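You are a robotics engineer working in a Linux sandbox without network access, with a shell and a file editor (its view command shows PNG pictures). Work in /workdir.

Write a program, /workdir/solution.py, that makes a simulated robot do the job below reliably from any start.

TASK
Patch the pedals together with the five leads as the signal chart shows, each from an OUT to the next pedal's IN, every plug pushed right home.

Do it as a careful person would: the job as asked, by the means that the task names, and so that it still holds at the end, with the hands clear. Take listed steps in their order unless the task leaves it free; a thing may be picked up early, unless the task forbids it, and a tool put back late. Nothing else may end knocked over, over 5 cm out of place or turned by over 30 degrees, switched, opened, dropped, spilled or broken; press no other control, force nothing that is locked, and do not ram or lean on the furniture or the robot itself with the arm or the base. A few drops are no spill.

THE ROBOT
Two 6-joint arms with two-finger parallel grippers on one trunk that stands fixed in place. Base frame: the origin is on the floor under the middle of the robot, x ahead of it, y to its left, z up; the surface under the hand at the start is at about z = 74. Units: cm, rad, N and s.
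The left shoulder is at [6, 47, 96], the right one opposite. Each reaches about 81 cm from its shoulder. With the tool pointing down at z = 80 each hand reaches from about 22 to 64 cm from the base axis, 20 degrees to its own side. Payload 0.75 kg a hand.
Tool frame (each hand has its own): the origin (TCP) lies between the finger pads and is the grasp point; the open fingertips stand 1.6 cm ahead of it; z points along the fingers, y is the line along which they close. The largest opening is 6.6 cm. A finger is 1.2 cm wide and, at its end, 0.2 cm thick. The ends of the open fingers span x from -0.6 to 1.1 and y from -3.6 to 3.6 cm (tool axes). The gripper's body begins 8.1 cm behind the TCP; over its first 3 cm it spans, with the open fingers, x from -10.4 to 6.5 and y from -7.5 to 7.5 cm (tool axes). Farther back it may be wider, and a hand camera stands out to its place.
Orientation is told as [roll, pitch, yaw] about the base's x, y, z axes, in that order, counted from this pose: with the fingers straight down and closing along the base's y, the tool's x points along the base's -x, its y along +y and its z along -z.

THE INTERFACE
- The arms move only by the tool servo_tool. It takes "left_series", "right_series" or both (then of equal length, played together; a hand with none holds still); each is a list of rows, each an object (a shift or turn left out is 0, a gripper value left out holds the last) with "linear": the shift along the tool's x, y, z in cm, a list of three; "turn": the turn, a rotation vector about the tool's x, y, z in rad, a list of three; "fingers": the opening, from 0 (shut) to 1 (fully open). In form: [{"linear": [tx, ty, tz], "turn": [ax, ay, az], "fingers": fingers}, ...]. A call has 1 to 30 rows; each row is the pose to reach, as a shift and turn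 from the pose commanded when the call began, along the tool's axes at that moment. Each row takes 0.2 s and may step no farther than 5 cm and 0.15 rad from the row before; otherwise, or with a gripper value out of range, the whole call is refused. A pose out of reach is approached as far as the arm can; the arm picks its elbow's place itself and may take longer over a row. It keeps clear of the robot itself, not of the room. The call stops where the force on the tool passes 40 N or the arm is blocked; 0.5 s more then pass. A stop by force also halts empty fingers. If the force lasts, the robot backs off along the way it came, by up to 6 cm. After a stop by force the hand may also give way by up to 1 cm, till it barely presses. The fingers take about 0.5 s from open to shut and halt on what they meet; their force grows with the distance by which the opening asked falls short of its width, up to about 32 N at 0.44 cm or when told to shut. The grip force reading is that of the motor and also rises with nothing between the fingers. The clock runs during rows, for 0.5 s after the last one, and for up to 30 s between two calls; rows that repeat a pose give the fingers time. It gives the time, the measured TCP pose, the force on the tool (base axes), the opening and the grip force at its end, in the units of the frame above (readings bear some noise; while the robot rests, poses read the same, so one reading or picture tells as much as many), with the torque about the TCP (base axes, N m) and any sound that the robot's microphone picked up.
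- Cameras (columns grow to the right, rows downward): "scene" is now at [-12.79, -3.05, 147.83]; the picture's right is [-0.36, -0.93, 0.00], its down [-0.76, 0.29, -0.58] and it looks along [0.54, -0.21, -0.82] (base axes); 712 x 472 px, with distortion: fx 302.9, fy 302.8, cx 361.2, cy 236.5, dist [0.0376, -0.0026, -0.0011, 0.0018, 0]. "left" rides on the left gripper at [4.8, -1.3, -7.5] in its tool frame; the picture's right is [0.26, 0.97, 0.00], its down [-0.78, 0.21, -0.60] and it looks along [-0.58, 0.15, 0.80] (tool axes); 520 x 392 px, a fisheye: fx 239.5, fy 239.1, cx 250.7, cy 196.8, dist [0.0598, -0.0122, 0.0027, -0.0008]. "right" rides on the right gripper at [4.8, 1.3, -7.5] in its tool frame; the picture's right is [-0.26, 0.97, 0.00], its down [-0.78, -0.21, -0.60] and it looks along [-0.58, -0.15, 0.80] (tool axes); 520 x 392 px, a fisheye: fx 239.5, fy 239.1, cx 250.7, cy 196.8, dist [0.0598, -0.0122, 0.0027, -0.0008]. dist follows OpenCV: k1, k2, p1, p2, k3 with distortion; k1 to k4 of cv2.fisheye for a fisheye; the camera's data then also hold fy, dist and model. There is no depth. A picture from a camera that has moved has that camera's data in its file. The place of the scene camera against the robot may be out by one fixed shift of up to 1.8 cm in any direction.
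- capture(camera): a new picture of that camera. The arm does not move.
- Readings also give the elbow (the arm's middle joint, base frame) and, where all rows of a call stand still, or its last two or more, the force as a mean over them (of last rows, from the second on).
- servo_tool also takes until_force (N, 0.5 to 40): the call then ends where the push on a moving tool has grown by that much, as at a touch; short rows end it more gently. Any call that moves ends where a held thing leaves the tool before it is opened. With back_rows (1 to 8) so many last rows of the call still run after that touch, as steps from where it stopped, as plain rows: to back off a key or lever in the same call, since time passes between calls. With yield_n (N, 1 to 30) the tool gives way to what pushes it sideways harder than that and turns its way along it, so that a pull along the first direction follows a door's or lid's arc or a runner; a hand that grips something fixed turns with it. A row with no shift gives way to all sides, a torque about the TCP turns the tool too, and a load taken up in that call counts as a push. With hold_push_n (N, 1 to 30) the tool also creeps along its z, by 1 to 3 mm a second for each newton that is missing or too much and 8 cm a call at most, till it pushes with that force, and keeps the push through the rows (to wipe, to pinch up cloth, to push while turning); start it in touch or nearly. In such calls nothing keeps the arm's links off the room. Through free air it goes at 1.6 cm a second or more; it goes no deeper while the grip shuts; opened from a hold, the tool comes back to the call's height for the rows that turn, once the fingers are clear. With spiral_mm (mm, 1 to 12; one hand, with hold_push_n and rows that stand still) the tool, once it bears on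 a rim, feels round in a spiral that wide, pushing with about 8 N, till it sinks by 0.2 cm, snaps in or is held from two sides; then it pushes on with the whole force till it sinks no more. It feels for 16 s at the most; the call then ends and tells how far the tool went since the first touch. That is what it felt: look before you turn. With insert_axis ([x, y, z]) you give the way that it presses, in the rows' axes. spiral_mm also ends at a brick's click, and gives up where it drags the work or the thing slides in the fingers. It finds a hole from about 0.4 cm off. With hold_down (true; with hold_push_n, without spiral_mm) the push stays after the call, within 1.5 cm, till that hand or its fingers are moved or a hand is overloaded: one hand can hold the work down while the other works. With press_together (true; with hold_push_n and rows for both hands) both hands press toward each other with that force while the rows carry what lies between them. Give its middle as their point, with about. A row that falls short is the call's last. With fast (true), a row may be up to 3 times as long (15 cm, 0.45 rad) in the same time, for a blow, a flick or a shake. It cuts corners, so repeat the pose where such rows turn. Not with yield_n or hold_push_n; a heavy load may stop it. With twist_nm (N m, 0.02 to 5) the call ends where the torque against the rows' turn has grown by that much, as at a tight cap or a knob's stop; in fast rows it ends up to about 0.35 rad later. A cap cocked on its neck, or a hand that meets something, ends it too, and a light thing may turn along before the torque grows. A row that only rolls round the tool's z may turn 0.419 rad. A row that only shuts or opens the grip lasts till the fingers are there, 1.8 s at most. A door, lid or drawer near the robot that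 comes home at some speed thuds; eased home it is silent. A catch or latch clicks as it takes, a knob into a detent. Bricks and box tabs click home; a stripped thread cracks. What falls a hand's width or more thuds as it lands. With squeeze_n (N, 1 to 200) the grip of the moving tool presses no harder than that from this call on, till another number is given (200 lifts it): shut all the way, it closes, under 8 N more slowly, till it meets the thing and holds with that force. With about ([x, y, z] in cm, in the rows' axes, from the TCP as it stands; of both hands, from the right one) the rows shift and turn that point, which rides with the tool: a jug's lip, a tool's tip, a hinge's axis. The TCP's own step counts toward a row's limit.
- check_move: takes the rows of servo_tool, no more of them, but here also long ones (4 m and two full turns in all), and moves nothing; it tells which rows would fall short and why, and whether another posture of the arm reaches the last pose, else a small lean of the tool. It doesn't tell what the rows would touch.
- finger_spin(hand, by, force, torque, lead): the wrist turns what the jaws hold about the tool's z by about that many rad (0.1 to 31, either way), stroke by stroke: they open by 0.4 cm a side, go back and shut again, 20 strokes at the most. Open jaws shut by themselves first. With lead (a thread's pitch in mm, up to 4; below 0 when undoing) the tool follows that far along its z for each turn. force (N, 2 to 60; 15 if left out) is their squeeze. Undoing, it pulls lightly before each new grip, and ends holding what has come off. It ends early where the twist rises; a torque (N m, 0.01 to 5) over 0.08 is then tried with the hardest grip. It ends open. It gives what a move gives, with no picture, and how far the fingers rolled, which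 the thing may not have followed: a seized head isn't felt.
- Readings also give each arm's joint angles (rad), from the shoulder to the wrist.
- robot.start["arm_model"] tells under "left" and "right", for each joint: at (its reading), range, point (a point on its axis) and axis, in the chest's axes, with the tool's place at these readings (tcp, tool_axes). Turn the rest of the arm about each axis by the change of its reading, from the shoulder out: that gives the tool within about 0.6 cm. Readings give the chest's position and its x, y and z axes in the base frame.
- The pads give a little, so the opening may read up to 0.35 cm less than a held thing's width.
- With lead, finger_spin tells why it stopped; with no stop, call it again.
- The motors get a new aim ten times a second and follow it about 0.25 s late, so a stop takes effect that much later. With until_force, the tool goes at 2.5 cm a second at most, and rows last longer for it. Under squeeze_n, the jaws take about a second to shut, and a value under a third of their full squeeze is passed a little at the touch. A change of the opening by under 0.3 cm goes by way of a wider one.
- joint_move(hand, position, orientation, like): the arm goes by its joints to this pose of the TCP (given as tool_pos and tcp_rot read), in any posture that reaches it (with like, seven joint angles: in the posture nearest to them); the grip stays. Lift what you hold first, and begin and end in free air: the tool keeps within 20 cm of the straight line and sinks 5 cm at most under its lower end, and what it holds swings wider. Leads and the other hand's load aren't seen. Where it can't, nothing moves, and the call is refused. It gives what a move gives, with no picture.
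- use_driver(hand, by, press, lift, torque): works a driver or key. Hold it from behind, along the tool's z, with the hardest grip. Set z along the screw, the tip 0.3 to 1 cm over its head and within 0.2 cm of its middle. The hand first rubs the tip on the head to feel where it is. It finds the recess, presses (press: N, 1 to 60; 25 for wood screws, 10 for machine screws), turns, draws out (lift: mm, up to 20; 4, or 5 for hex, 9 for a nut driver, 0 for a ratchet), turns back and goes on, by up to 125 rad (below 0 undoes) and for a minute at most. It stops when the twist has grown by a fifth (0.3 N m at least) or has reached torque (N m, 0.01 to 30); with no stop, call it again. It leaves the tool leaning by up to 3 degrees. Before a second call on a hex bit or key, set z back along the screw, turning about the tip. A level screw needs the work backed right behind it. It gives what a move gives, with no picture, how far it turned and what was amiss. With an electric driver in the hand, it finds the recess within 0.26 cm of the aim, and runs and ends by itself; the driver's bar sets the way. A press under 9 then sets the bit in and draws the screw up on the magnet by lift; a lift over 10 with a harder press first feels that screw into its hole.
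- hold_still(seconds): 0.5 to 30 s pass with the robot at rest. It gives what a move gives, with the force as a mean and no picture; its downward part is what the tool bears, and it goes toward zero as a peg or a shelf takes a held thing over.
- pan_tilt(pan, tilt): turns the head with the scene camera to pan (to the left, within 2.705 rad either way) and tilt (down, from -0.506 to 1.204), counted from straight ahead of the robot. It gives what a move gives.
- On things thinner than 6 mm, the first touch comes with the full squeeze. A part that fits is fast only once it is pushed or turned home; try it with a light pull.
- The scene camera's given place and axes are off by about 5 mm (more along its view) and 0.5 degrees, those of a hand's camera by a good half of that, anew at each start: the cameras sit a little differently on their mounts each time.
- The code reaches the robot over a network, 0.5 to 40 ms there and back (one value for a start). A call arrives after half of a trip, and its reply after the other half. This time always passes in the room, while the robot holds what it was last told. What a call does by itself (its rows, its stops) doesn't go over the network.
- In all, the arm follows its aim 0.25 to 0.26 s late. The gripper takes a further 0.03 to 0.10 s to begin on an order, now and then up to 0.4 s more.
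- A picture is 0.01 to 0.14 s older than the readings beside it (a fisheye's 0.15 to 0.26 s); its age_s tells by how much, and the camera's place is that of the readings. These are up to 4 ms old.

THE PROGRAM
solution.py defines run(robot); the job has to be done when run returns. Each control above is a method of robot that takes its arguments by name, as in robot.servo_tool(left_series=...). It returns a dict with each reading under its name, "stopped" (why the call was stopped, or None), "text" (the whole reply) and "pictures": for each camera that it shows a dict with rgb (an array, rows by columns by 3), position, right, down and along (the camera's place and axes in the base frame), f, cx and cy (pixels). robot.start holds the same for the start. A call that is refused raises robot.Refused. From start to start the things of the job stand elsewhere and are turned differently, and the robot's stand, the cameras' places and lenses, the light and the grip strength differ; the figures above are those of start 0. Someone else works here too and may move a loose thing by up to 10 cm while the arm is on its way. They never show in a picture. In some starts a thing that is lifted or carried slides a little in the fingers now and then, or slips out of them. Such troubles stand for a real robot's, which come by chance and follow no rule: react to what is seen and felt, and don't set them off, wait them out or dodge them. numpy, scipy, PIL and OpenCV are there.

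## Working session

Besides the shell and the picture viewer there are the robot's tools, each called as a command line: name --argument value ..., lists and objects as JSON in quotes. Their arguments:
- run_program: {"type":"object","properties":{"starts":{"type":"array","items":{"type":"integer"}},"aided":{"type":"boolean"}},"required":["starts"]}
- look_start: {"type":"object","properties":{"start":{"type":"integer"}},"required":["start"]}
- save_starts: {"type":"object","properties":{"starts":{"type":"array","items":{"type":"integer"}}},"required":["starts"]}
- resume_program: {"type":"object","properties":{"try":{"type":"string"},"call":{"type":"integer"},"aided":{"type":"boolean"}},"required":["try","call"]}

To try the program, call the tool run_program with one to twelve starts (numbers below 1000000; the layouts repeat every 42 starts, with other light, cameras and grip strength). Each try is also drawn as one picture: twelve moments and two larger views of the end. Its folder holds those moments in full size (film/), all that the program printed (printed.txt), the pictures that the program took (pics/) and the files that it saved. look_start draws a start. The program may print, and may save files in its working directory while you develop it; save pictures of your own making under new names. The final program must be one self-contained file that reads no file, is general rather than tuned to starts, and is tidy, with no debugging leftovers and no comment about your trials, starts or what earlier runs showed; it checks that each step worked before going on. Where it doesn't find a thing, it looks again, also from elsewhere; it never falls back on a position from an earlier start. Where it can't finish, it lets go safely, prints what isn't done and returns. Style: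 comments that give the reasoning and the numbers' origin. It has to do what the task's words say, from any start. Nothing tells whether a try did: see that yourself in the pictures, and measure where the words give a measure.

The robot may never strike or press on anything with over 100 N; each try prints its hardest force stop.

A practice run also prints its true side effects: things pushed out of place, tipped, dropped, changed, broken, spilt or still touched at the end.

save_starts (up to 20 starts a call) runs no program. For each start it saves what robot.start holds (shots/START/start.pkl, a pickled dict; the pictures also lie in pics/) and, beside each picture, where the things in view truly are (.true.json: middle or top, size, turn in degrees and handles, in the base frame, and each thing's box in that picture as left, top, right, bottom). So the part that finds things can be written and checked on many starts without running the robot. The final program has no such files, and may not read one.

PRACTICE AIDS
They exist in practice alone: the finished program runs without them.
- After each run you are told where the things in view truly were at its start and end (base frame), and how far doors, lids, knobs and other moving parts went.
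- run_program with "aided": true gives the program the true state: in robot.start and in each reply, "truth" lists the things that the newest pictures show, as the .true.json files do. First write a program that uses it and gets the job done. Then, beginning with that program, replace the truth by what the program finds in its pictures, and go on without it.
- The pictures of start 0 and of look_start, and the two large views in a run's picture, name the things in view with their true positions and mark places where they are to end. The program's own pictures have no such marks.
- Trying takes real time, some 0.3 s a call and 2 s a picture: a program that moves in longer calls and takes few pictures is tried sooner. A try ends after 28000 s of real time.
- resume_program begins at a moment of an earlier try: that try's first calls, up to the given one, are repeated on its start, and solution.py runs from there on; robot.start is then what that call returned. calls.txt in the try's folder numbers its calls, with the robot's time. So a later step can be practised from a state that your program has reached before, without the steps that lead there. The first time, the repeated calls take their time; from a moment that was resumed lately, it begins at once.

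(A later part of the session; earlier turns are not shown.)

```bash
cd /workdir && cat src/c_arm.py src/d_plan.py
```

```text
# ---------------------------------------------------------------- the arms

DOWN = np.diag([-1., 1., -1.])


def attitude(pitch, heading=0., roll=0.):
    """Tool axes with the fingers leaning ahead by pitch, rolled about the level line at that heading."""
    return turned(heading * UP) @ turned([roll, 0, 0]) @ turned([0, -pitch, 0]) @ DOWN


class Arm:
    """One arm, moved in the frame of the head camera's pictures.

    The motors read the joints a little wrong, and each joint stops short of its command by its friction.
    The first is calibrated once; the second is learnt from every free move and added to the commands.
    """
    JOINTS = [0, 1, 3, 4, 5, 6]  # the third of the seven readings is a joint that this arm does not have
    LEVERS = np.array([1, 1, 1, 20, 20, 20.])  # weighs turns against shifts: the tool is 20 cm from the wrist
    STIFFNESS = np.array([150, 150, 230, 60, 60, 30.])  # N m / rad, from the sag under known pushes
    FRICTION = np.array([2.5, 17, 6.5, 4, 4, 3.5]) / 1000  # rad by which a joint trails its command
    SAG = np.array([1, -14, -4, -1, -1, 2]) / 1000  # rad by which its command must lead it against gravity
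    REACH = 59.3  # from shoulder to wrist: a little short of the straight arm's 60.5

    def __init__(self, job, name):
        self.job, self.name, self.side = job, name, 1 if name == 'left' else -1
        model, chest = job.reply['arm_model'][name], np.array(job.reply['chest position'], float)
        self.zero, self.limits = np.array(model['at'])[self.JOINTS], np.array(model['range'])[self.JOINTS]
        self.limits[2, 0] = .4  # the elbow is straight at 0.3, and must not fold over to the other side
        self.pivots = np.array(model['point'])[self.JOINTS] + chest
        self.shafts = np.array(model['axis'])[self.JOINTS]
        self.shafts /= np.linalg.norm(self.shafts, axis=1, keepdims=True)
        self.tool = np.array(model['tcp']) + chest, Rotation.from_matrix(np.array(model['tool_axes']).T).as_matrix()
        self.joint_error, self.base_error = np.zeros(6), np.zeros(3)
        (place, axes), camera = self.reading(), View(job.reply['pictures'][name])
        self.mount = (camera.eye - place) @ axes, axes.T @ camera.axes
        self.camera_shift, self.camera_turn = np.zeros(3), np.zeros(3)
        # Per joint: the middle and the half width of the band in which friction holds it, with covariance.
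        self.band = np.c_[self.SAG, self.FRICTION]
        self.band_doubt = np.array([np.diag([.003, .2 * width]) ** 2 for width in self.FRICTION])
        self.command = self.reading()[0] + .45 * UP, attitude(0)
        self.touches = []  # the heights, against the calibration, at which the fingertips have met the table

    def get(self, key):
        return self.job.reply[f'{self.name}_{key}']

    def reading(self):
        axes = Rotation.from_euler('xyz', self.get('tcp_rot')).as_matrix() @ DOWN
        return np.array(self.get('tool_pos'), float), axes

    def forward(self, joints):
        """The tool's place and axes at these joint angles, and their Jacobian."""
        axes, shift, pivots, shafts = np.eye(3), np.zeros(3), [], []
        for pivot, shaft, angle in zip(self.pivots, self.shafts, joints - self.zero):
            pivots.append(axes @ pivot + shift)
            shafts.append(axes @ shaft)
            axes = axes @ turned(shaft * angle)
            shift = pivots[-1] - axes @ pivot
        place = axes @ self.tool[0] + shift
        return place, axes @ self.tool[1], np.vstack([np.cross(shafts, place - pivots).T, np.array(shafts).T])

    def inverse(self, place, axes, joints):
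        """The joint angles near the given ones that come closest to a pose, and the cm that are missing."""
        for _ in range(40):
            now, now_axes, jacobian = self.forward(joints)
            error = self.LEVERS * np.r_[place - now, turn_of(axes @ now_axes.T)]
            jacobian = self.LEVERS[:, None] * jacobian
            if np.linalg.norm(error) < 1e-4:
                break
            step = np.linalg.solve(jacobian.T @ jacobian + .05 * np.eye(6), jacobian.T @ error)
            joints = np.clip(joints + step * min(1, .4 / np.abs(step).max()), *self.limits.T)
        return joints, np.linalg.norm(error)

    def joints(self):
        return self.inverse(*self.reading(), np.array(self.get('joint angles'))[self.JOINTS])[0]

    def pose(self, joints=None):
        """Where the tool truly is, by the calibration."""
        place, axes, _ = self.forward((self.joints() if joints is None else joints) + self.joint_error)
        return place + self.base_error, axes

    def joints_for(self, place, axes, near):
        return self.inverse(place - self.base_error, axes, near + self.joint_error)[0] - self.joint_error

    def camera(self, joints):
        place, axes = self.pose(joints)
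        return place + axes @ (self.mount[0] + self.camera_shift), axes @ turned(self.camera_turn) @ self.mount[1]

    def view(self, picture):
        """A picture just taken by this hand, set at the camera's true pose and with the fingers masked."""
        view = View(picture)
        view.joints, (place, axes) = self.joints(), self.pose()
        view.eye, view.axes = self.camera(view.joints)
        for side in (1, -1):
            for piece in finger_pieces(self.get('opening') - .06, side):
                view.hide(place + piece @ axes.T)
        return view

    def calibrate(self, sightings):
        """Fit the arm's errors to (view, points of the room, their pixels); returns the typical miss in pixels.

        Each error is weighed against its likely size: the light wrist joints are the least true.
        """
        likely = np.r_[.015, .012, .012, .03, .03, .05, 1.5, 1.5, 1., .004, .004, .004]

        def misses(errors):
            self.joint_error, self.base_error, self.camera_turn = np.split(errors * likely, (6, 9))
            return np.concatenate([(view.project(points, *self.camera(view.joints)) - pixels).ravel()
                                   for view, points, pixels in sightings])

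        def robust(errors):
            miss = misses(errors) / .7
            return np.r_[miss / (1 + (miss / 2) ** 2) ** .25, errors]

        best = least_squares(robust, np.r_[self.joint_error, self.base_error, self.camera_turn] / likely).x
        return np.percentile(np.abs(misses(best)), 75)

    def wrist(self, place, axes):
        """From the shoulder to the wrist, for a pose of the tool."""
        return place - self.base_error - 20 * axes[:, 2] - self.pivots[1]

    def within_reach(self, place, axes):
        wrist = self.wrist(place, axes)
        return place - wrist * max(1 - self.REACH / np.linalg.norm(wrist), 0), axes

    def strain(self, place, axes, easy):
        """A cost for a pose: the arm rubs hard once it is stretched farther than easy, its wrist turns
        wildly as the tool lines up with the forearm, and its last joint ends at 3.05."""
        stretch = np.linalg.norm(self.wrist(place, axes))
        if stretch > self.REACH - 1:
            return 100 + stretch
        joints, missing = self.inverse(place - self.base_error, axes, self.zero)
        excess = np.maximum([stretch - easy, .4 - joints[4], abs(joints[5]) - 2.5], 0)
        return excess ** 2 @ (.1, 100, 50) + 100 * (missing > .1)

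    def bands(self, joints):
        """The friction bands in this posture. The shoulder sags and rubs more the farther the wrist is out."""
        out = np.linalg.norm(self.wrist(*self.pose(joints))[:2]) - 40
        return self.band + np.outer([0, out, 0, 0, 0, 0], (-.00048, .0004))

    def slack(self):
        """The command that just bears the arm's weight where it stands. The robot falls back on it after a stop."""
        joints = self.joints()
        return self.forward(joints + self.bands(joints)[:, 0])[:2]

    def play(self, commands, opening=None):
        """Send commanded poses as rows, with more put between them where a step is over a row's limit."""
        poses, (last, last_axes) = [], self.command
        for place, axes in commands:
            turn = turn_of(axes @ last_axes.T)
            count = int(max(np.linalg.norm(place - last) / 4.8, np.linalg.norm(turn) / .14)) + 1
            poses += [(last + (place - last) * k / count, turned(turn * k / count) @ last_axes)
                      for k in range(1, count + 1)]
            last, last_axes = place, axes
        for first in range(0, len(poses), 30):
            origin, frame = self.command
            rows = [{'linear': ((place - origin) @ frame).tolist(), 'turn': turn_of(frame.T @ axes).tolist()}
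                    for place, axes in poses[first:first + 30]]
            if opening is not None:
                rows[0]['fingers'] = min(opening / FULL_OPENING, 1.)
            reply = self.job.call('servo_tool', **{f'{self.name}_series': rows})
            self.command = poses[first:first + 30][-1]
            if reply['stopped'] or 'commanded pose is now' in reply['text']:
                self.command = self.slack()
            if reply['stopped']:
                break
        return reply

    def fingers(self, opening):
        return self.play([self.command] * 4, opening)

    def go(self, place, axes=None, via=(), speed=3., opening=None, free=True):
        """Move along straight lines through the poses in via, at speed cm a row, easing out at the end.

        A free move is one that should touch nothing.
        """
        start = self.joints()
        last, last_axes = self.pose(start)
        axes = last_axes if axes is None else axes
        path, legs = [], list(via) + [(np.asarray(place, float), axes)]
        self.band_doubt += np.diag([1.5e-4, .5e-4]) ** 2 * (4 + np.sum((legs[-1][0] - last) ** 2))
        for number, (goal, goal_axes) in enumerate(legs, 1):
            turn = turn_of(goal_axes @ last_axes.T)
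            if abs(start[5]) > 1.5 and np.sign(start[5]) * turn @ self.forward(start)[2][3:, 5] > 2:
                turn *= 1 - 2 * np.pi / np.linalg.norm(turn)  # the short way round leads into the last joint's end
            length = max(np.linalg.norm(goal - last), 30 * np.linalg.norm(turn), 1e-6)
            left = [0.]
            while left[-1] < length:
                left.append(left[-1] + (min(speed, .2 + .8 * left[-1]) if number == len(legs) else speed))
            for share in 1 - np.array(left[-2::-1]) / left[-1]:
                path.append(self.within_reach(last + (goal - last) * share, turned(turn * share) @ last_axes))
            last, last_axes = goal, goal_axes

        # A joint that has to move is commanded to the near edge of its band, less the doubt about that
        # edge: falling short is put right by a small push more, whereas going back costs the whole band.
        joints, since, commands = start, start.copy(), []
        aim, way, travel = self.inverse(*self.command, start)[0], np.zeros(6), np.zeros(6)
        for pose in path:
            joints = self.joints_for(*pose, joints)
            bands = self.bands(joints)
            for j in np.flatnonzero(np.abs(joints - since) > np.array([.6, .6, .8, 1.5, 1.5, 3]) / 1000):
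                change = joints[j] - since[j]
                travel[j] = abs(change) + (travel[j] if change * way[j] > 0 else 0)
                way[j], since[j] = np.sign(change), joints[j]
                edge = np.array([1, way[j]])
                aim[j] = joints[j] + edge @ bands[j] - .4 * way[j] * np.sqrt(edge @ self.band_doubt[j] @ edge)
            commands.append(self.forward(aim)[:2])
        reply = self.play(commands + commands[-1:], opening)
        if free and reply['stopped']:
            raise Trouble(f"the {self.name} arm was stopped: {reply['stopped']}")
        if free and np.linalg.norm(self.pose()[0] - path[-1][0]) > 2.5:
            self.command = self.slack()  # a command out of reach is dropped for the pose that the arm got to
            raise Trouble(f'the {self.name} arm did not get to where it was sent')
        if free:
            end = self.joints()
            # Where two wrist axes nearly line up, the readings hardly tell their angles apart.
            noise = .02 * np.linalg.norm(np.linalg.pinv(self.LEVERS[:, None] * self.forward(end)[2], 1e-4), axis=1)
            for j in np.flatnonzero(way):
                direct = abs(travel[j] - abs(since[j] - start[j])) < 1e-4
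                if direct or travel[j] > .015:
                    stuck = direct and way[j] * (end[j] - start[j]) < .0004
                    surprise = aim[j] - end[j] + .002 * way[j] * stuck - bands[j] @ (1, way[j])
                    if not stuck or surprise * way[j] > 0:
                        self.learn(j, way[j], surprise, noise[j])
        say(self.name, 'to', np.round(place, 1), 'err', (self.pose()[0] - place).round(2), 'rot', np.degrees(turn_of(self.pose()[1] @ axes.T)).round(1), 'dq', ((self.joints() - joints) * 1e3).round(0), 'way', way.astype(int), 'c', (self.band[:, 0] * 1e3).round(0), 'w', (self.band[:, 1] * 1e3).round(0), 'F', np.round(self.get('force')), reply['stopped'] or '')  #D
        return reply

    def learn(self, joint, way, surprise, noise):
        """One Kalman step for a joint's friction band, from how much more it trailed than was expected."""
        edge, doubt = np.array([1, way]), self.band_doubt[joint]
        gain = doubt @ edge / (edge @ doubt @ edge + noise ** 2)
        sag, friction = self.SAG[joint], self.FRICTION[joint]
        self.band[joint] = np.clip(self.band[joint] + gain * surprise, (sag - .02, .5 * friction),
                                   (sag + .02, 1.8 * friction))
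        doubt -= np.outer(gain, edge @ doubt)

    def pressing(self, place, axes, way, force, at):
        """The command for a pose reached along way, with a force borne at an offset from the tool."""
        joints = self.joints_for(place, axes, self.joints())
        jacobian, bands = self.forward(joints)[2], self.bands(joints)
        ways = np.clip(np.linalg.solve(jacobian, np.r_[way, 0, 0, 0]) / .002, -1, 1)
        give = jacobian.T @ np.r_[force, np.cross(at, force)] / 100 / self.STIFFNESS
        return self.forward(joints + bands[:, 0] + ways * bands[:, 1] + give)[:2]

    def press(self, place, axes, way, force=0., at=np.zeros(3)):
        """Glide toward a pose along way, with so much more force than it takes to move freely."""
        (last, last_axes), (goal, goal_axes) = self.command, self.pressing(place, axes, way, force * way, at)
        turn = turn_of(goal_axes @ last_axes.T)
        return self.play([(last + (goal - last) * k, turned(turn * k) @ last_axes) for k in (.35, .7, 1, 1)])

    def relax(self):
        """Take the strain off whatever the tool touches."""
        return self.play([self.slack()] * 2)


# ---------------------------------------------------------------- planning

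def body(pose):
    """Points along a plug, seen from above."""
    return pose[:2] + np.outer(span(-3, 3, 1), ahead(pose[3])[:2])


def cable(poses):
    """Roughly where a lead's cable runs, from plug to plug: two legs of 11 and, between them, a half circle."""
    first, last = (pose[:2] - 4.5 * ahead(pose[3])[:2] for pose in (poses[0], poses[-1]))
    heading = poses[0][3] + wrapped(poses[-1][3] - poses[0][3]) / 2
    apart = (first - last) @ leftward(heading)[:2]
    centre = (first + last) / 2 - np.sqrt(max(11 ** 2 - (abs(apart) / 2 - 2.6) ** 2, 0)) * ahead(heading)[:2]
    bend = centre + 2.6 * ahead(heading + np.copysign(span(.5, 1.5, .1) * np.pi, apart))[:, :2]
    return np.vstack([np.linspace(first, bend[0], 15), bend[1:-1], np.linspace(bend[-1], last, 15)])


def outline(poses):
    return np.vstack([cable(poses)] + [body(pose) for pose in poses])


def share_along(poses, point):
    """How far along a lead's cable a point lies, from 0 at its first plug to 1 at its last."""
    distances = np.linalg.norm(cable(poses) - point, axis=1)
    return distances.argmin() / (len(distances) - 1)


def hindrance(points, pose, room):
    """From 0 to about room: how far these points come into the room that fingers need around a plug."""
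    return max(room - np.linalg.norm(points[:, None] - body(pose), axis=-1).min(), 0) ** 2 / room


def splay(apart):
    """How far a loose plug turns away from the other of its lead when they are this far apart."""
    return np.sign(apart) * np.interp(abs(apart), (5, 8, 11, 15), (0, .25, .7, .9))


def landing(board, jack, pose):
    """Where the second plug of a lead gets to from this pose while the first is put into a jack.

    The cable is a springy U. If the first plug moves away sideways, it opens into a V and the second
    stays back, at most 14.5 to the side. If not, the U shoves the second plug up to the board.
    """
    depth, left, height = board.local(pose[:3]) - (0, board.offset(jack), 0)
    apart = np.sign(left) * np.interp(abs(left), (0, 5, 7, 12, 18), (1, 8, 10.5, 12, 14.5))
    depth = np.interp(abs(left), (5, 7, 12, 18), (-4, *[min(.6 * depth - 2.3, -5)] * 2, -9.5))
    place = laid(board.pose, np.array([[depth, board.offset(jack) + apart, height]]))[0, 0]
    return np.r_[place, board.pose[3] + splay(apart)]


def side_of(first, second):
    """1 if the second plug lies to the left of the first, else -1."""
    return np.copysign(1, (second[:3] - first[:3]) @ leftward(first[3]))


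def plan(board, links, done, plugs, crossed, tangled, failures):
    """Which plug of which untouched lead goes into which jack next: (lead, pose, jack, side to hoist to or 0).

    Any lead fits any link, so all orders are weighed by how free each plug will lie when its turn
    comes: of the leads still on the table, and of the finished ones that hang over it. Tangled leads
    are hoisted clear of the table; the others are drawn across it.
    """
    hanging = {link: outline([board.plug(jack) for jack in link]) for link in links}
    lying = {lead: outline(poses) for lead, poses in plugs.items()}

    def snag(lead, plug, other):
        """A lead that lies on the lifted one slides off if it crosses near the tail, or near an end of its own."""
        shares = [abs(1 - plug - share_along(plugs[lead], point)) + .5 - abs(share_along(plugs[other], point) - .5)
                  for upper, lower, point in crossed if (upper, lower) == (other, lead)]
        return 20 * max(shares, default=0) ** 2

    @functools.cache
    def costs(lead, plug, link, jack):
        """The cost of this start in itself, and what each other lead and each other link adds to it."""
        first, second = plugs[lead][plug], plugs[lead][plug - 1]
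        side = side_of(first, second)
        if lead in tangled:
            second = board.plug(jack, -17.5, 12.5 * side)  # where the hanging tail comes down
        left, other_left = (board.local(pose[:3])[1] - board.offset(jack) for pose in (first, second))
        landed = landing(board, jack, second)
        wrong_side = other_left * (board.offset(sum(link) - jack) - board.offset(jack)) < 0
        twisted = other_left * side <= 0
        own = .003 * left ** 2 + .2 * np.clip(9 - abs(other_left), 0, 5) ** 2 + 3 * wrong_side + 3 * twisted
        dragged = [second + (landed - second) * share for share in (.33, .67)]

        def added(points, room):
            return (hindrance(points, first, room) + hindrance(points, landed, room + .5)
                    + .4 * max(hindrance(points, pose, room) for pose in dragged))

        return own + failures(lead, first), {
            **{other: added(lying[other], 2.5) + snag(lead, plug, other) for other in lying},
            **{other: added(hanging[other], 3.5) for other in links}}

    @functools.cache
    def best(leads, hung):
        choices = []
        for lead, link in itertools.product(leads, set(links) - hung):
            rest = best(leads - {lead}, hung | {link})[0]
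            for plug, jack in itertools.product(range(len(plugs[lead])), link):
                own, added = costs(lead, plug, link, jack)
                choices.append((rest + own + sum(added[other] for other in (leads - {lead}) | hung), lead, plug, jack))
        return min(choices, default=(0.,))

    cost, lead, plug, jack = best(frozenset(plugs), frozenset(done))
    first, second = plugs[lead][plug], plugs[lead][plug - 1]
    say('plan', round(cost, 1), lead, plug, jack, 'HOIST' if lead in tangled else '', 'snag', [round(snag(lead, plug, o), 1) for o in plugs])  #D
    return lead, first, jack, side_of(first, second) * (lead in tangled)


# The platform that the arms stand on, and points on the outside of a hand (tool axes).
PLATFORM = np.array([[-30, -70, 60], [18., 70, 83]])
HAND = np.vstack([grid((-10.4, -3, 6.5), (-2.5, 2.5), (-8.1, -11)), grid((-3, 3), (-7.5, -4, 4, 7.5), (-8.1, -11))]
                 + [np.linspace(piece[:4], piece[4:], 6).reshape(-1, 3)
                    for opening, side in grid((0, 1.4, 2.8), (1, -1)) for piece in finger_pieces(opening, side)])


def clearance(points, low, high):
    """The least distance of the points from a box, negative inside."""
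    outside = np.maximum(low - points, points - high)
    return np.min(np.linalg.norm(np.maximum(outside, 0), axis=1) + np.minimum(outside.max(1), 0))


def grip_place(pose, axes, opening=0., along=GRIP):
    """Where the tool stands with its pads on a plug's barrel and its lowest fingertip level with its underside."""
    tips = grid((-.15, 1.05), (-opening / 2, opening / 2), [1.6]) @ axes.T
    height = pose[2] - PLUG_RADIUS - tips[:, 2].min()
    # The pads meet the barrel at the height of its axis, 0.45 to the camera's side of the tool's z.
    pad = axes @ (.45, 0, 0) + axes[:, 2] * (pose[2] - height - .45 * axes[2, 0]) / axes[2, 2]
    return pose[:3] + along * ahead(pose[3]) - pad
```

```bash
cd /workdir && sed -n 1,360p src/e_job.py
```

```text
# ---------------------------------------------------------------- the job

class Grip:
    """A plug in a hand: its middle and its axis in tool axes, and the tool's pitch against that axis."""

    def __init__(self, arm, lead, pose, pitch, view):
        place, axes = arm.pose()
        self.arm, self.lead, self.pitch, self.width = arm, lead, pitch, arm.get('opening')
        self.middle, self.axis = (pose[:3] - place) @ axes, ahead(pose[3]) @ axes
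        # It is known again by a drawing, which has the table behind it, and by this view, which needs none.
        points, drawn = plug_template(view.eye, pose, lead, .1)
        seen = view.sample(laid(pose, points))[0]
        own = (np.linalg.norm(drawn - tint(WOOD), axis=1) > .05) & (seen[:, 3] > .9) & (points[:, 0] > -5)
        self.looks = [(points, drawn), (points[own], seen[own, :3])]

    @property
    def tip(self):
        return self.middle + TIP * self.axis

    def holds(self):
        """Whether it is still there. Under load the pads give by up to 0.1 more."""
        return self.arm.get('opening') > self.width - .18

    def pose(self):
        place, axes = self.arm.pose()
        axis = axes @ self.axis
        return np.r_[place + axes @ self.middle, np.arctan2(axis[1], axis[0])]

    def tool_for(self, pose, roll=0.):
        """The tool's pose that puts the plug level at this pose."""
        axes = attitude(self.pitch, pose[3], roll)
        axes = turned(np.cross(axes @ self.axis, ahead(pose[3]))) @ axes
        return pose[:3] - axes @ self.middle, axes


class Job:
    def __init__(self, robot):
        self.robot, self.reply = robot, robot.start
        self.arms = [Arm(self, 'left'), Arm(self, 'right')]
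        self.head_error, self.ready = 0., False
        self.board, self.links, self.first_sight = None, [], None
        self.grip = None
        self.plugs = {}  # lead: poses of its loose plugs, as last seen
        self.seated = {}  # jack: the lead whose plug is in it
        self.setbacks = 0  # steps that have failed since the last plug went in
        self.tangled = set()  # the leads that have been seen to cross another
        self.misses = []  # (lead, pose, place on the barrel or None if no plug was there) of picks that failed

    def call(self, name, **arguments):
        reply = getattr(self.robot, name)(**arguments)
        if 'left_tool_pos' in reply:
            self.reply = reply
        return reply

    def look(self, arm, tag=''):
        view = arm.view(self.call('capture', camera=arm.name)['pictures'][arm.name])
        note(tag=tag, eye=view.eye, axes=view.axes, board=self.board.pose, pose=arm.pose(), mask=np.packbits(view.image[..., 3] > 0), grip=self.grip and self.grip.pose())  #D
        return view

    def overview(self):
        view = View(self.call('capture', camera='scene')['pictures']['scene'])
        view.eye[2] -= self.head_error
        note(tag='scene', eye=view.eye, axes=view.axes)  #D
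        return view

    def park(self, *arms):
        """Straight up out of the cables, then aside, out of the head camera's view."""
        for arm in arms or self.arms:
            place, axes = arm.pose()
            goal = np.array([33., 44 * arm.side, 100])
            if np.linalg.norm(place - goal) > 4:
                arm.go(goal, attitude(0), via=[(np.r_[place[:2], max(place[2], 90)], axes)], speed=4.5)

    def viewpoint(self, arm, back, left, up, pitch_deg, swing_deg=0, roll_deg=0):
        place = laid(self.board.pose, np.array([[-back, left, up]]))[0, 0]
        pitch, swing, roll = np.radians([pitch_deg, swing_deg * arm.side, roll_deg * arm.side])
        return place, attitude(pitch, self.board.pose[3] + swing, roll)

    def make_way_for(self, arm):
        self.park(*(other for other in self.arms if other is not arm))

    # ------------------------------------------------------------ getting ready

    def read_room(self):
        for pan, tilt in ((0, .9), (.15, .75), (-.15, .75), (0, 1.05)):
            self.call('pan_tilt', pan=pan, tilt=tilt)
            view = self.overview()
            board, score = find_board(view)
            chain = read_chart(view, board) if score > .5 else None
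            if chain:
                # The pedals' known spacing gives the head camera's true height over the table.
                error = board.pose[2] - TABLE_Z - JACK_HEIGHT
                self.head_error += error
                view.eye[2] -= error
                board.pose[2] -= error
                order = [board.pedals.index(name) for name in chain]
                self.board, self.links = board, [(2 * a + 1, 2 * b) for a, b in zip(order, order[1:])]
                self.first_sight = view, board
                return
        raise Trouble('the pedals and their chart could not be made out')

    def calibrate(self, arm):
        """Find the camera against the fingers, then the arm against the jacks from three sides."""
        for pitch in (0, .3, -.25):
            if pitch:
                arm.go(arm.pose()[0], attitude(pitch))
            views, openings = [], []
            for opening in (1.2, FULL_OPENING):
                arm.fingers(opening)
                views.append(View(self.call('capture', camera=arm.name)['pictures'][arm.name]))
                views[-1].eye, views[-1].axes = arm.mount
                openings.append(arm.get('opening'))
            shift = camera_shift(views, openings)
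            if shift is not None:
                arm.camera_shift = shift
                break
        sightings = []
        for back, left, *rest in ((8, 16, 10, 35), (13, 2, 12, 35, -10, -15), (8, 10.5, 4.5, 20, 0, -10)):
            arm.go(*self.viewpoint(arm, back, left * arm.side, *rest), speed=4)
            view = self.look(arm, 'cal')
            rings = find_jacks(view, self.board, 2.5 if sightings else 6)
            if len(rings) < 2:
                break
            sightings.append((view, np.array([self.board.jack(jack) for jack in rings]),
                              np.array([pixel for pixel, _ in rings.values()])))
            miss = arm.calibrate(sightings)
        self.park(arm)
        if len(sightings) < 3 or miss > 1.5:
            raise Trouble(f'the {arm.name} hand did not see the jacks where the head did')
        say('calibrated', arm.name, np.degrees(arm.joint_error), arm.base_error, arm.camera_shift, miss)  #D

    def prepare(self):
        self.park()
        self.read_room()
        for arm in self.arms:
            self.calibrate(arm)
        before = self.board
        self.find_board_again()
        if np.linalg.norm(self.board.corners() - before.corners(), axis=1).max() > .4:
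            raise Trouble('the board moved while the arms were calibrated on it')
        self.ready = True

    # ------------------------------------------------------------ finding things

    def find_board_again(self):
        self.park()
        view = self.overview()
        for reach in (1.5, 13.5):
            board, score = follow_board(view, self.board, *self.first_sight, reach)
            if score > (.85 if reach < 2 else .6):
                self.board = board
                say('board', round(score, 2), board.pose - self.first_sight[1].pose, truth('pedalboard'))  #D
                return view
        raise Trouble('the board is not to be seen')

    def convincing(self, score, bar):
        """Whether a match passes. The longer nothing has worked, the fainter a match is worth a try."""
        return score > bar - .03 * min(self.setbacks, 5)

    def missed(self, lead, pose):
        """The places on the barrel of the picks that failed on this plug; None where it was not there at all."""
        return [place for name, where, place in self.misses
                if name == lead and np.linalg.norm(where[:3] - pose[:3]) < 2.5]

    def hide_fixtures(self, view):
        view.hide_long(self.board.corners(.3))
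        view.hide_long(grid((8, PLATFORM[1, 0]), PLATFORM[:, 1], [PLATFORM[1, 2]]))
        for jack in self.seated:
            view.hide(plug_corners(self.board.plug(jack))[0])

    def loose_plugs(self, view, low, high):
        """The plugs that this picture shows loose on the table between two corners: {lead: poses}."""
        self.hide_fixtures(view)
        ends = {lead: [self.board.plug(jack) for jack in self.seated if self.seated[jack] == lead] for lead in LEADS}
        found = []
        for lead in LEADS:
            for pose, score in find_plugs(view, lead, low, high) if len(ends[lead]) < 2 else ():
                # A cable across a plug spoils its match, so what was seen before counts too.
                score += .12 * any(np.linalg.norm(old[:3] - pose[:3]) < 1 for old in self.plugs.get(lead, ()))
                # A plug with its shaft under the board also fits the other way round, with its cable there.
                score -= .15 * self.board.covers(pose[:3] - 6 * ahead(pose[3]))
                found.append((score - .25 * self.missed(lead, pose).count(None), lead, pose))
        plugs, taken = {}, []
        for score, lead, pose in sorted(found, key=lambda match: -match[0]):
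            barrel = pose[:2] - 1.8 * ahead(pose[3])[:2]
            if (self.convincing(score, .6) and len(ends[lead]) < 2
                    and all(np.linalg.norm(barrel - other) > 1.1 for other in taken)
                    and all(np.linalg.norm(pose[:3] - end[:3]) < LEAD_LENGTH for end in ends[lead])):
                plugs.setdefault(lead, []).append(pose)
                ends[lead].append(pose)
                taken += list(body(pose))  # its metal could pass for a white plug
                say('  seen', lead, pose, round(score, 2))  #D
            if lead != 'white':
                taken.append(barrel)
        return plugs

    def survey(self):
        view = self.find_board_again()
        before, (x, y) = self.plugs, self.board.pose[:2]
        self.plugs = self.loose_plugs(view, (PLATFORM[1, 0] - 1, y - 56), (x + BOARD_DEPTH + 2, y + 56))
        for lead in LEADS:  # one that has been shoved into the board's shadow still has to be planned for
            if lead in before and lead not in {*self.plugs, *self.seated.values()}:
                self.look_for([lead], np.mean(before[lead], 0)[:2])
        self.park()

    @staticmethod
    def in_sight(place):
        """The nearest spot of the table that a hand can bring its camera over."""
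        return np.clip(place[:2], (PLATFORM[1, 0] + 5, -50), (60, 50))

    def look_at(self, spot, tag):
        """A picture of a spot of the table from 24 cm, clear of the fingers and if possible from in front."""
        choices = []
        for arm, pitch, roll in itertools.product(self.arms, span(-.45, .15, .2), (0, .2, .4)):
            axes = attitude(pitch, 0, -arm.side * roll)
            place = np.r_[spot, TABLE_Z] - axes @ (arm.mount[0] + (-7, 0, 23))
            cost = arm.strain(place, axes, 54) + self.crowding(place, axes) + 4 * (pitch + .45) ** 2 + 6 * roll ** 2
            choices.append((cost, arm, place, axes))
        _, arm, place, axes = min(choices, key=lambda choice: choice[0])
        self.make_way_for(arm)
        arm.go(place, axes, speed=4, opening=FULL_OPENING)
        return self.look(arm, tag)

    def find_crossings(self):
        """Where loose leads lie across each other. Which is on top only shows in a hand's picture."""
        found = []
        for pair in itertools.combinations([lead for lead in self.plugs if len(self.plugs[lead]) == 2], 2):
            first, second = (outline(self.plugs[lead]) for lead in pair)
            near = np.linalg.norm(first[:, None] - second, axis=-1) < 2
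            if near.any():
                points = np.vstack([first[near.any(1)], second[near.any(0)]])
                spot = (points.min(0) + points.max(0)) / 2
                view = self.look_at(spot, 'cross')
                self.hide_fixtures(view)
                found += [(upper, lower, point) for upper, lower, point in crossings(view, pair, spot)
                          if all(np.linalg.norm(cable(self.plugs[lead]) - point, axis=1).min() < 3.2 for lead in pair)]
                say('CROSS', pair, [(u, p.round(1)) for u, l, p in found if {u, l} == {*pair}])  #D
        self.tangled.update(lead for crossing in found for lead in crossing[:2])
        self.park()
        return found

    def look_for(self, leads, spot):
        """Note the plugs of these leads that a hand's camera sees around a spot; returns whether there are any."""
        plugs = self.loose_plugs(self.look_at(spot, 'search'), spot - 12, spot + 12)
        say('SEARCH', leads, spot, list(plugs))  #D
        self.plugs.update({lead: plugs[lead] for lead in leads if lead in plugs})
        return any(lead in plugs for lead in leads)

    def find_partner(self, lead):
        """Look to both sides of the only plug that shows of a lead: where its other lies decides its jack."""
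        known, = self.plugs[lead]
        for side in (1, -1):
            spot = self.in_sight(known[:3] + 8 * side * leftward(self.board.pose[3]))
            for pose in self.loose_plugs(self.look_at(spot, 'partner'), spot - 12, spot + 12).get(lead, ()):
                if np.linalg.norm(body(pose)[1] - body(known)[1]) > 1.3:
                    say('PARTNER', lead, known, pose, truth(lead + ' plug'))  #D
                    return self.plugs[lead].append(pose)
        say('PARTNER', lead, known, 'NONE', truth(lead + ' plug'))  #D

    def search(self, leads, near):
        """Search the table for a plug of one of these leads, beginning at this much to the left."""
        places = np.vstack([grid((-8, -19), span(-42, 42, 14), [0]), grid([4], (-39, 39), [0])])
        for place in sorted(places, key=lambda place: abs(place[1] - near) + abs(place[0] + 8) / 2):
            if self.look_for(leads, self.in_sight(laid(self.board.pose, place[None])[0, 0])):
                return self.park()
        self.misses.clear()
        raise Trouble(f"no loose {' or '.join(leads)} plug is to be seen")

    def sight_board(self, view, reach):
        """Put the board where this hand's picture shows it; returns the jacks that were made out."""
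        filled, shown = self.seated, view.image[..., 3].copy()
        for _ in range(3):  # the templates and masks fit only once the board's pose is nearly right
            before = self.board
            for jack in filled:
                view.hide(plug_corners(before.plug(jack))[0])
            jacks = find_jacks(view, before, reach, filled)
            view.image[..., 3] = shown
            if jacks:
                self.board = fit_board(view, before, jacks)
                say('  rings', [k for k in jacks if k not in filled], [k for k in jacks if k in filled], 'moved', self.board.pose - before.pose)  #D
            if all(np.linalg.norm(self.board.jack(jack) - before.jack(jack)) < .5 for jack in jacks):
                break
        return jacks

    # ------------------------------------------------------------ taking up and laying down

    def crowding(self, place, axes):
        """A cost for the hand coming near the platform, the board or a seated plug."""
        points = place + HAND @ axes.T
        local, half = self.board.local(points), BOARD_LENGTH / 2
        gaps = [clearance(points, *PLATFORM) - .7,
                clearance(local, (-.3, -half, -5), (BOARD_DEPTH, half, 3.2)),
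                clearance(local, (1.2, -half, -5), (BOARD_DEPTH, half, 4.5))]
        gaps += [clearance(local - (0, self.board.offset(jack), 0), (-5.5, -.65, -.65), (0, .65, .65))
                 for jack in self.seated]
        return 8 * np.sum(np.maximum(.7 - np.array(gaps), 0) ** 2)

    def lean_at_plug(self, arm, pose, pitch):
        """The best roll for gripping a plug on the table at this pitch: (cost, roll)."""
        def cost(roll):
            axes = attitude(pitch, pose[3], roll)
            place = grip_place(pose, axes)
            return arm.strain(place, axes, 53) + self.crowding(place, axes) + 60 * roll ** 2

        return min((cost(roll), roll) for roll in (0, .15, -.15, .3, -.3))

    def lean_at_jack(self, arm, jack, pitch):
        """The best roll at a jack: (cost, roll). Rolling toward its own shoulder spares the arm's reach."""
        def cost(roll):
            axes = attitude(pitch, self.board.pose[3], roll)
            return arm.strain(grip_place(self.board.plug(jack), axes), axes, 50) + 10 * roll ** 2

        return min((cost(roll), roll) for roll in -arm.side * np.radians((0, 10, 20, 30)))

    def choose(self, *leans):
        """The arm and pitch that suit all of some places best: (cost, arm, pitch, a roll for each place)."""
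        choices = []
        for arm, pitch in itertools.product(self.arms, np.radians((-17, -10, -3, 4, 11, 18, 25, 32))):
            costs, rolls = zip(*(lean(arm, where, pitch) for lean, where in leans))
            choices.append((sum(costs) + 25 * (pitch - .3) ** 2, arm, pitch, *rolls))
        say('choose', [(float(round(c[0], 1)), c[1].name, np.degrees(c[2:]).round()) for c in sorted(choices, key=lambda c: c[0])[:1]])  #D
        return min(choices, key=lambda choice: choice[0])

    @staticmethod
    def shut_on(arm, lead, least, most):
        arm.fingers(0)
        if not least < arm.get('opening') < most:
            raise Trouble(f"the fingers shut to {arm.get('opening')} cm on the {lead} plug")

    def take_hold(self, arm, lead, pose, pitch):
        """Shut the fingers on the barrel between them, and see where along it they hold."""
        self.shut_on(arm, lead, .9, 1.38)  # it is 1.3 thick, less what the pads give
        place, axes = arm.pose()
        axis = np.cross(axes[:, 1], UP)  # the pads have squared the plug
        pose = np.r_[pose[:3], np.arctan2(axis[1], axis[0])]
        pose[:3] -= leftward(pose[3]) * ((pose[:3] - place) @ axes[:, 1]) / (leftward(pose[3]) @ axes[:, 1])
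        view = self.look(arm, 'held ' + lead)
        change, score = match_bent(only_lead(view, lead, behind(pose)), pose, [plug_template(view.eye, pose, lead, .1)],
                                   grid(span(-.8, .8, .2), [0], [0], [0]), (.1, .06, .015, 0))
        say('  held', arm.get('opening'), change, round(score, 2), truth(lead + ' plug'))  #D
        if not self.convincing(score, .45):
            raise Trouble(f'what the fingers hold does not look like the {lead} plug')
        pose[:3] += change[0] * ahead(pose[3]) + change[1] * leftward(pose[3])
        self.grip = Grip(arm, lead, pose, pitch, view)

    def slip_in(self, arm, place, axes, opening):
        """Stand over a place. Shut fingers slip past any cable that hangs there, and push it aside as they open."""
        arm.play([arm.command] * 3, .1)
        arm.go(place + 1.7 * UP, axes, via=[(place + 6 * UP, axes)], speed=2)
        arm.fingers(opening)

    def touch_down(self, arm, place, axes):
        """Lower the fingertips till they meet the table; returns by how much that was higher than usual."""
        usual = min(arm.touches, default=.4)
        for height in np.r_[1, np.arange(usual + .4, -1, -.3)]:
            arm.go(place + height * UP, axes, speed=.4, free=False)
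            # The table is felt as the hand staying behind. Where it is not expected, a small lag may be friction.
            lag = arm.pose()[0][2] - place[2] - height
```

```bash
cd /workdir && sed -n 360,721p src/e_job.py
```

```text
            lag = arm.pose()[0][2] - place[2] - height
            if lag > (.17 if arm.touches and height + lag < usual + .2 else .45):
                break
        arm.relax()
        height = arm.pose()[0][2] - place[2]
        say('  touch %.2f usual %.2f' % (height, usual))  #D
        if height > usual + .9:
            raise Trouble('something kept the fingers from the table')
        arm.touches.append(height)
        return height - usual

    def pick(self, arm, lead, pose, pitch, roll):
        """Grip a plug that lies on the table. Returns whether the grip is true enough to plug it in with."""
        def over(height, along, opening=3.):
            axes = attitude(pitch, pose[3], roll)
            return grip_place(pose, axes, opening, along) + height * UP, axes

        def find(tag, *search):
            view = self.look(arm, tag + ' ' + lead)
            self.hide_fixtures(view)
            return view, *match_plug(only_lead(view, lead, behind(pose)), lead, pose, *search)

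        failed = self.missed(lead, pose)
        self.misses.append((lead, pose, None))
        place, axes = over(7.5, GRIP)
        if arm.strain(*over(0, GRIP), 54) >= 100:
            raise Trouble(f'the {lead} plug lies out of reach')
        arm.go(place, axes, via=[(np.r_[place[:2], 90], axes)], speed=4, opening=3)
        view, pose, score = find('hover', 2.4, .3, .3, .12)
        say('  hover', pose, round(score, 2))  #D
        if not self.convincing(score, .58) or lead == 'white' and rival_score(view, pose) > score:
            raise Trouble(f'the {lead} plug is not where it seemed to be')
        self.misses[-1] = lead, pose, np.nan
        # If the fingers can't get at the barrel, or keep failing there, another part serves to move the plug.
        handle = GRIP
        if self.crowding(*over(0, GRIP)) > 4 or len(failed) - failed.count(None) in (3, 5):
            handle = min((CABLE, SHAFT), key=lambda along: self.crowding(*over(0, along)))
            say('DRAW OUT', handle, self.crowding(*over(0, GRIP)), self.crowding(*over(0, handle)))  #D
        self.slip_in(arm, *over(0, handle), 3)
        for _ in range(3):
            aimed = pose
            view, pose, score = find('low', 1.2 if handle == GRIP else 2.4, .15, .25, .1)
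            if not self.convincing(score, .52):
                raise Trouble(f'the {lead} plug moved as the fingers came near')
            if np.abs((body(pose) - body(aimed)) @ leftward(pose[3])[:2]).max() < .5:
                break
            say('  LOW AGAIN', pose - aimed)  #D
            arm.go(*over(1.9, handle), speed=.8)
        along, opening = free_grip(view, pose, failed) if handle == GRIP else (handle, 2.5)
        say('  low', pose, round(score, 2), 'grip', along, opening)  #D
        self.misses[-1] = lead, pose, along
        arm.go(*over(1.5, along, opening), opening=opening, speed=.5)
        raised = self.touch_down(arm, *over(0, along, opening))
        if handle == GRIP:
            self.take_hold(arm, lead, pose, pitch)
        else:
            self.shut_on(arm, lead, .22, .7)  # the cable is 0.46 thick and the shaft 0.64, less what the pads give
            self.grip = Grip(arm, lead, pose, pitch, view)
        self.misses.pop()
        return handle == GRIP and raised < .35

    def carry(self, *move, **options):
        self.grip.arm.go(*move, **options)
        if not self.grip.holds():
            raise Trouble(f'the {self.grip.lead} plug slipped out of the fingers')

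    def way_out(self, height):
        """Poses that bring the held plug from where it is to this height, in front of the board."""
        (place, axes), via = self.grip.arm.pose(), []
        if self.seated and self.board.local(place)[0] > -18:
            # Backward first, so that the shaft comes out from under whatever hangs over it.
            for length in (4.5, 2.5):
                back = place + .7 * UP - length * (axes @ self.grip.axis)
                if self.crowding(back, axes) <= self.crowding(place, axes):
                    via, place = [(place + .7 * UP, axes), (back, axes)], back
                    break
        via.append((np.r_[place[:2], max(height, place[2])], axes))
        beyond = self.board.local(place)[0] + 8
        return via + [(via[-1][0] - beyond * ahead(self.board.pose[3]), axes)] * int(beyond > 0)

    def hoist(self, jack, side):
        """Draw the held lead up out of the others till it hangs free, and let it down on one side of its jack."""
        grip, arm = self.grip, self.grip.arm

        def over(pose, height):
            leans = {roll: grip.tool_for(np.r_[pose[:2], height, pose[3]], -arm.side * roll) for roll in span(0, .9, .15)}
            return leans[min(leans, key=lambda roll: arm.strain(*leans[roll], 54) + 5 * roll ** 2)]

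        via, top = self.way_out(83), TABLE_Z + LEAD_LENGTH
        start = np.r_[via[-1][0], grip.pose()[3]]
        self.carry(*over(start, top), via=via + [over(start, 92), over(start, 102)], speed=2)
        self.overview()  #D
        # The tail hangs 10 behind the held plug, and has to come down well clear of the platform.
        forward = np.clip(PLATFORM[1, 0] + 20 - self.board.plug(jack, -8, 16 * side)[0], 0, 7)
        self.carry(*over(self.board.plug(jack, forward - 8, 16 * side), top), speed=2)
        self.overview()  #D
        # It lands on its tip. Drawn toward the jack then, it lies down pointing away from its cable.
        down = [over(self.board.plug(jack, forward * share - 8, aside * side), height)
                for share, aside, height in ((1, 15, top - 2), (.8, 8, top - 8), (.4, 6, 94), (0, 6, 85))]
        self.carry(*down[-1], via=down[:-1], speed=2)
        self.overview()  #D

    def lay_down(self, jack):
        """Lay the held plug on a free spot of the table, toward its jack, to be gripped afresh."""
        grip, board, now = self.grip, self.board, self.grip.pose()
        others = [(outline(poses), 3.5) for lead, poses in self.plugs.items() if lead != grip.lead]
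        others += [(outline([board.plug(end) for end in link]), 4) for link in self.links
                   if all(end in self.seated for end in link)]
        tied = [board.offset(end) for end, lead in self.seated.items() if lead == grip.lead]
        spots = []
        for depth, left in grid(span(-16, -8, 2), board.local(now[:3])[1] + span(-18, 18, 1.5)):
            pose = np.r_[laid(board.pose, np.array([[depth, left, 0]]))[0, 0, :2], TABLE_Z + PLUG_RADIUS, board.pose[3]]
            cost = .003 * (left - board.offset(jack)) ** 2 + .003 * np.sum((pose[:2] - now[:2]) ** 2)
            for end in tied:
                pose[3] += splay(left - end)
                cost += .3 * max(abs(abs(left - end) - 11) - 3, 0) ** 2
            spots.append((cost + sum(hindrance(points, pose, room) for points, room in others), pose))
        spots.sort(key=lambda spot: spot[0])
        leans = [(self.lean_at_plug(grip.arm, pose, grip.pitch), cost, pose) for cost, pose in spots[:40]]
        (_, roll), _, pose = min(leans, key=lambda lean: lean[0][0] + lean[1])
        place, axes = grip.tool_for(pose, roll)
        say('LAY DOWN', grip.lead, pose)  #D
        self.carry(place + 1.2 * UP, axes, via=self.way_out(83) + [(np.r_[place[:2], 83], axes)], speed=2)
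        grip.arm.go(place + .2 * UP, axes, speed=.5, free=False)

    def let_go(self, arm):
        arm.fingers(2.5)
        self.grip = None

    @contextlib.contextmanager
    def handling(self, arm, jack):
        """Steps with a plug in hand that end by letting go. If one fails, a free plug is laid down first."""
        try:
            yield
        except (Trouble, self.robot.Refused):
            if self.grip and self.grip.holds() and jack not in self.seated:
                self.lay_down(jack)
            raise
        finally:
            self.let_go(arm)

    # ------------------------------------------------------------ plugging in

    def look_past(self, tag):
        """A picture by the hand that holds a plug, with that plug masked, after seeing how it sits by now."""
        grip = self.grip
        view, pose = self.look(grip.arm, tag + ' ' + grip.lead), grip.pose()
        stayed, slid = (match_bent(view, pose, grip.looks, starts, (.1, .04, 0, .03)) for starts in
                        (np.zeros(4), grid(span(-1.6, 1.6, .2), [0], [0], span(-.3, .3, .1))))
        # A ring behind the plug can pass for its tip, so a slide has to fit clearly better to be believed.
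        (slide, _, _, nod), score = slid if slid[1] > stayed[1] + .08 + .03 * self.setbacks else stayed
        say('  in hand %.2f nod %.2f score %.2f' % (slide, nod, score), 'SLID' * bool(abs(slide) > .17 or abs(nod) > .045))  #D
        if not self.convincing(score, .35) or abs(slide) > .8 or abs(nod) > .25:
            raise Trouble(f'the {grip.lead} plug has slid in the fingers')
        for corners in plug_corners(pose):
            view.hide(corners)
        if abs(slide) > .17 or abs(nod) > .045:  # more than the match is out by
            tilt = nod * UP @ grip.arm.pose()[1]
            grip.middle = grip.middle + slide * grip.axis - GRIP * tilt
            grip.axis = (grip.axis + tilt) / np.hypot(1, nod)
        return view

    def before(self, jack, roll, gap, left=0., up=0.):
        """The tool's pose with the held plug's tip this far from a jack, and so much to its left and above it."""
        return self.grip.tool_for(self.board.plug(jack, -gap, left, up), roll)

    def push(self, jack, roll, left=0., up=0.):
        """Push along the jack's axis, harder by steps while the plug stalls: (depth reached, whether it snapped).

        The jack's spring gives at about 10 N and the loose board at little more, so no more is used than it takes.
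        """
        grip, arm, way = self.grip, self.grip.arm, ahead(self.board.pose[3])

        def depth_now():
            return (grip.pose()[:3] - self.board.jack(jack)) @ way + TIP

        force, depth, snapped = 0., depth_now(), False
        limit = max(HOME_DEPTH + .45, depth + 1)  # with no snap by then, it is the board that moves
        for _ in range(30):
            step = .15 if snapped else .4 if force or depth < .6 else .6
            place, axes = self.before(jack, roll, -depth - step, left, up)
            reply = arm.press(place, axes, way, force, axes @ grip.tip)
            gain, depth = depth_now() - depth, depth_now()
            say('  push %.0f depth %.2f' % (force, depth), 'off', self.board.local(arm.pose()[0] - place + self.board.pose[:3])[1:], 'rot', np.degrees(turn_of(arm.pose()[1] @ axes.T)).round(1), np.round(arm.get('force')), 'TRUE', true_miss(grip.lead, self.board.offset(jack)))  #D
            if snapped:
                break
            snapped = 'snap' in reply['text']  # one more step then presses it right home
            if not grip.holds():
                break
            # The joints' friction alone reads up to 30 N, so a stop on force is no reason to give up.
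            stalled = gain < .15
            if not snapped and (depth > limit or stalled and force >= (4 if depth < 1 else 18)):
                break
            force += 2 * (stalled and not snapped)
        arm.relax()
        return depth, snapped

    def insert(self, jack, roll):
        """Take the held plug to its jack, find that from above and close by, and push; returns if it snapped."""
        arm = self.grip.arm
        # Lined up, the ring is half behind a finger; it shows between the two from a little aside.
        aside = .8 * (arm.mount[0] + arm.camera_shift)[1]
        via, inward = self.way_out(self.before(jack, roll, 4, 0, 4.5)[0][2]), -np.sign(self.board.offset(jack))
        for gap, left, up in ((4, 0, 4.5), (5, 2.5, 3.5), (8, 6, 4.5)):
            self.carry(*self.before(jack, roll, gap, aside + left * inward, up), via=via, speed=2)
            if self.sight_board(self.look_past('high'), 2.5):
                break
            via = []
        else:
            raise Trouble('the jacks are no longer where they were')
        via = [self.before(jack, roll, 4.5, aside, up) for up in (3, 0)]
        # The jack takes a plug that is 0.2 off. The picture tells the height least well, so that is varied first.
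        for left, up in ((0, 0), (0, .25), (0, -.25), (.25, 0), (-.25, 0)):
            self.carry(*self.before(jack, roll, 3.5, aside), via=via, speed=1.2)
            # If a hanging cable keeps hiding the ring, its neighbours have to do.
            if jack not in self.sight_board(self.look_past('stage'), .8) and self.setbacks < 2:
                raise Trouble(f'{self.board.name(jack)} does not show ahead of the {self.grip.lead} plug')
            for gap in (2, 1.1, .5):
                self.carry(*self.before(jack, roll, gap, left, up), speed=.6)
            say('  aim', left, up, self.board.local(self.grip.pose()[:3] + TIP * ahead(self.grip.pose()[3])) - (0, self.board.offset(jack), 0), 'TRUE', true_miss(self.grip.lead, self.board.offset(jack)))  #D
            depth, snapped = self.push(jack, roll, left, up)
            if depth > 1.2:
                return snapped
            say('RIM')  #D
            via = [self.before(jack, roll, 2, left, up), self.before(jack, roll, 4.5, aside)]
        self.carry(*via[-1], via=via[:1], speed=1.2)
        raise Trouble(f'the {self.grip.lead} plug does not find {self.board.name(jack)}')

    def depth_of(self, arm, jack, roll):
        """How deep a plug sits in its jack, as seen from above. A jack that shows empty is noted as such."""
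        lead, axes = self.seated[jack], attitude(.3, self.board.pose[3], roll)
        for back, up in ((1.5, 7), (4, 8), (-1, 9)):
            place = grip_place(self.board.plug(jack, HOME_DEPTH - back), axes) + up * UP
            now, now_axes = arm.pose()
            arm.go(place, axes, via=[(now + max(place[2] - 2 - now[2], 0) * UP, now_axes)], speed=2.5)
            view = self.look(arm, 'seat ' + lead)
            if self.sight_board(view, 1.5):
                points, tints = plug_template(view.eye, self.board.plug(jack), lead, .1)
                outside = points[:, 0] < .1
                change, score = match_bent(view, self.board.plug(jack), [(points[outside], tints[outside])],
                                           grid(span(-2.6, .4, .2), [0], [0], [0]), (.1, .05, .02, 0))
                say('  seat', jack, change, round(score, 2), 'TRUE', true_miss(lead, self.board.offset(jack)))  #D
                if self.convincing(score, .5) and abs(change[1]) < .5:
                    return HOME_DEPTH + change[0]
                if jack in find_jacks(view, self.board, .5):
                    del self.seated[jack]
                    break
        raise Trouble(f'the {lead} plug is not to be seen in {self.board.name(jack)}')

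    def grip_seated(self, arm, jack, depth, pitch, roll):
        """Grip a plug in its jack, a little farther back than usual since its depth is only seen, not felt."""
        pose = self.board.plug(jack, depth)
        axes = attitude(pitch, pose[3], roll)
        place = grip_place(pose, axes, along=GRIP - .5)
        arm.go(place, axes, via=[(place + 5 * UP, axes)], speed=1.2, opening=2.5)
        self.take_hold(arm, self.seated[jack], pose, pitch)

    def make_sure(self, jack, snapped=True):
        """See that a plug sits right home; if it stands out or has not snapped, grip it there and push again."""
        _, arm, pitch, roll = self.choose((self.lean_at_jack, jack))
        self.make_way_for(arm)
        for _ in range(5):
            depth = self.depth_of(arm, jack, roll)
            if depth > HOME_DEPTH - .15 and snapped:
                return
            say('NOT HOME', jack, depth)  #D
            # A grip that misses is tried again after a new look.
            with contextlib.suppress(Trouble), self.handling(arm, jack):
                self.grip_seated(arm, jack, depth, pitch, roll)
                self.push(jack, roll)
                snapped = True  # a plug that was home already makes no sound, so now the picture decides
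        raise Trouble(f'the {self.seated[jack]} plug does not go home in {self.board.name(jack)}')

    def plug_in(self, lead, pose, jack, hoist_to=0):
        """Put a loose plug into a jack. One that is awkward to reach is only moved to a better place."""
        cost, arm, pitch, first_roll, roll = self.choose((self.lean_at_plug, pose), (self.lean_at_jack, jack))
        easier = self.choose((self.lean_at_plug, pose)) if cost > 7 else None
        moving = easier is not None and easier[0] + self.choose((self.lean_at_jack, jack))[0] < cost - 5
        if moving:
            _, arm, pitch, first_roll = easier
        with self.handling(arm, jack):
            if not self.pick(arm, lead, pose, pitch, first_roll) or moving:
                raise Trouble(f'the {lead} plug lay awkwardly')
            if hoist_to:
                self.hoist(jack, hoist_to)
            snapped = self.insert(jack, roll)
        self.seated[jack] = lead
        self.make_sure(jack, snapped)
        self.setbacks = 0
        say('RESULT', lead, jack)  #D

    def start_over(self, jack, other):
        """Pull a lead's one seated plug and hoist the lead, which draws its other plug out into the open."""
        self.setbacks = 0
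        _, arm, pitch, roll = self.choose((self.lean_at_jack, jack))
        self.make_way_for(arm)
        say('START OVER', jack)  #D
        with self.handling(arm, jack):
            self.grip_seated(arm, jack, self.depth_of(arm, jack, roll), pitch, roll)
            # Only half of the way at first: if the spring does not let go, it is the board that comes along.
            if 'pop' not in arm.go(*self.before(jack, roll, -HOME_DEPTH / 2), speed=.3, free=False)['text']:
                raise Trouble(f'the {self.grip.lead} plug does not come out of {self.board.name(jack)}')
            del self.seated[jack]
            arm.go(*self.before(jack, roll, 1), speed=.4, free=False)
            self.hoist(jack, np.sign(self.board.offset(other) - self.board.offset(jack)))
            self.lay_down(jack)

    def step(self):
        """Put in the second plug of a lead that is half done, or else begin another lead."""
        self.survey()
        for link in self.links:
            for jack, other in (link, link[::-1]):
                if jack not in self.seated and other in self.seated:
                    lead = self.seated[other]
                    if self.setbacks >= 5:
                        return self.start_over(other, jack)
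                    if lead not in self.plugs:
                        self.search([lead], (self.board.offset(jack) + self.board.offset(other)) / 2)
                    return self.plug_in(lead, self.plugs[lead][0], jack)
        if not self.plugs:
            self.search([lead for lead in LEADS if lead not in self.seated.values()], 0)
        for lead, poses in self.plugs.items():
            if len(poses) == 1:
                self.find_partner(lead)
        done = [link for link in self.links if link[0] in self.seated]
        self.plug_in(*plan(self.board, self.links, done, self.plugs, self.find_crossings(), self.tangled,
                           lambda lead, pose: 2 * len(self.missed(lead, pose))))

    def inspect(self):
        """Look at every plug once more, since later work may have pulled at its lead."""
        self.find_board_again()
        for jack in sorted(self.seated):
            self.make_sure(jack)
        self.park()

    def work(self):
        troubles = []
        while len(troubles) < 30 and self.setbacks < 12:
            try:
                if not self.ready:
                    self.prepare()
                elif len(self.seated) < 2 * len(self.links):
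                    self.step()
                else:
                    self.inspect()
                    print('All five leads are patched, and every plug was seen right home.')
                    print(len(troubles), 'troubles')  #D
                    return
            except (Trouble, self.robot.Refused) as trouble:
                troubles.append(trouble)
                self.setbacks += 1
                say('TROUBLE', trouble)  #D
        for arm in self.arms:
            with contextlib.suppress(Trouble, self.robot.Refused):
                self.let_go(arm)
                self.park(arm)
        empty = [self.board.name(jack) for link in self.links for jack in link if jack not in self.seated]
        print(f"Not done: {troubles[-1]}. Jacks without their plug: {', '.join(empty) if self.links else 'all'}.")


def run(robot):
    Job(robot).work()
```

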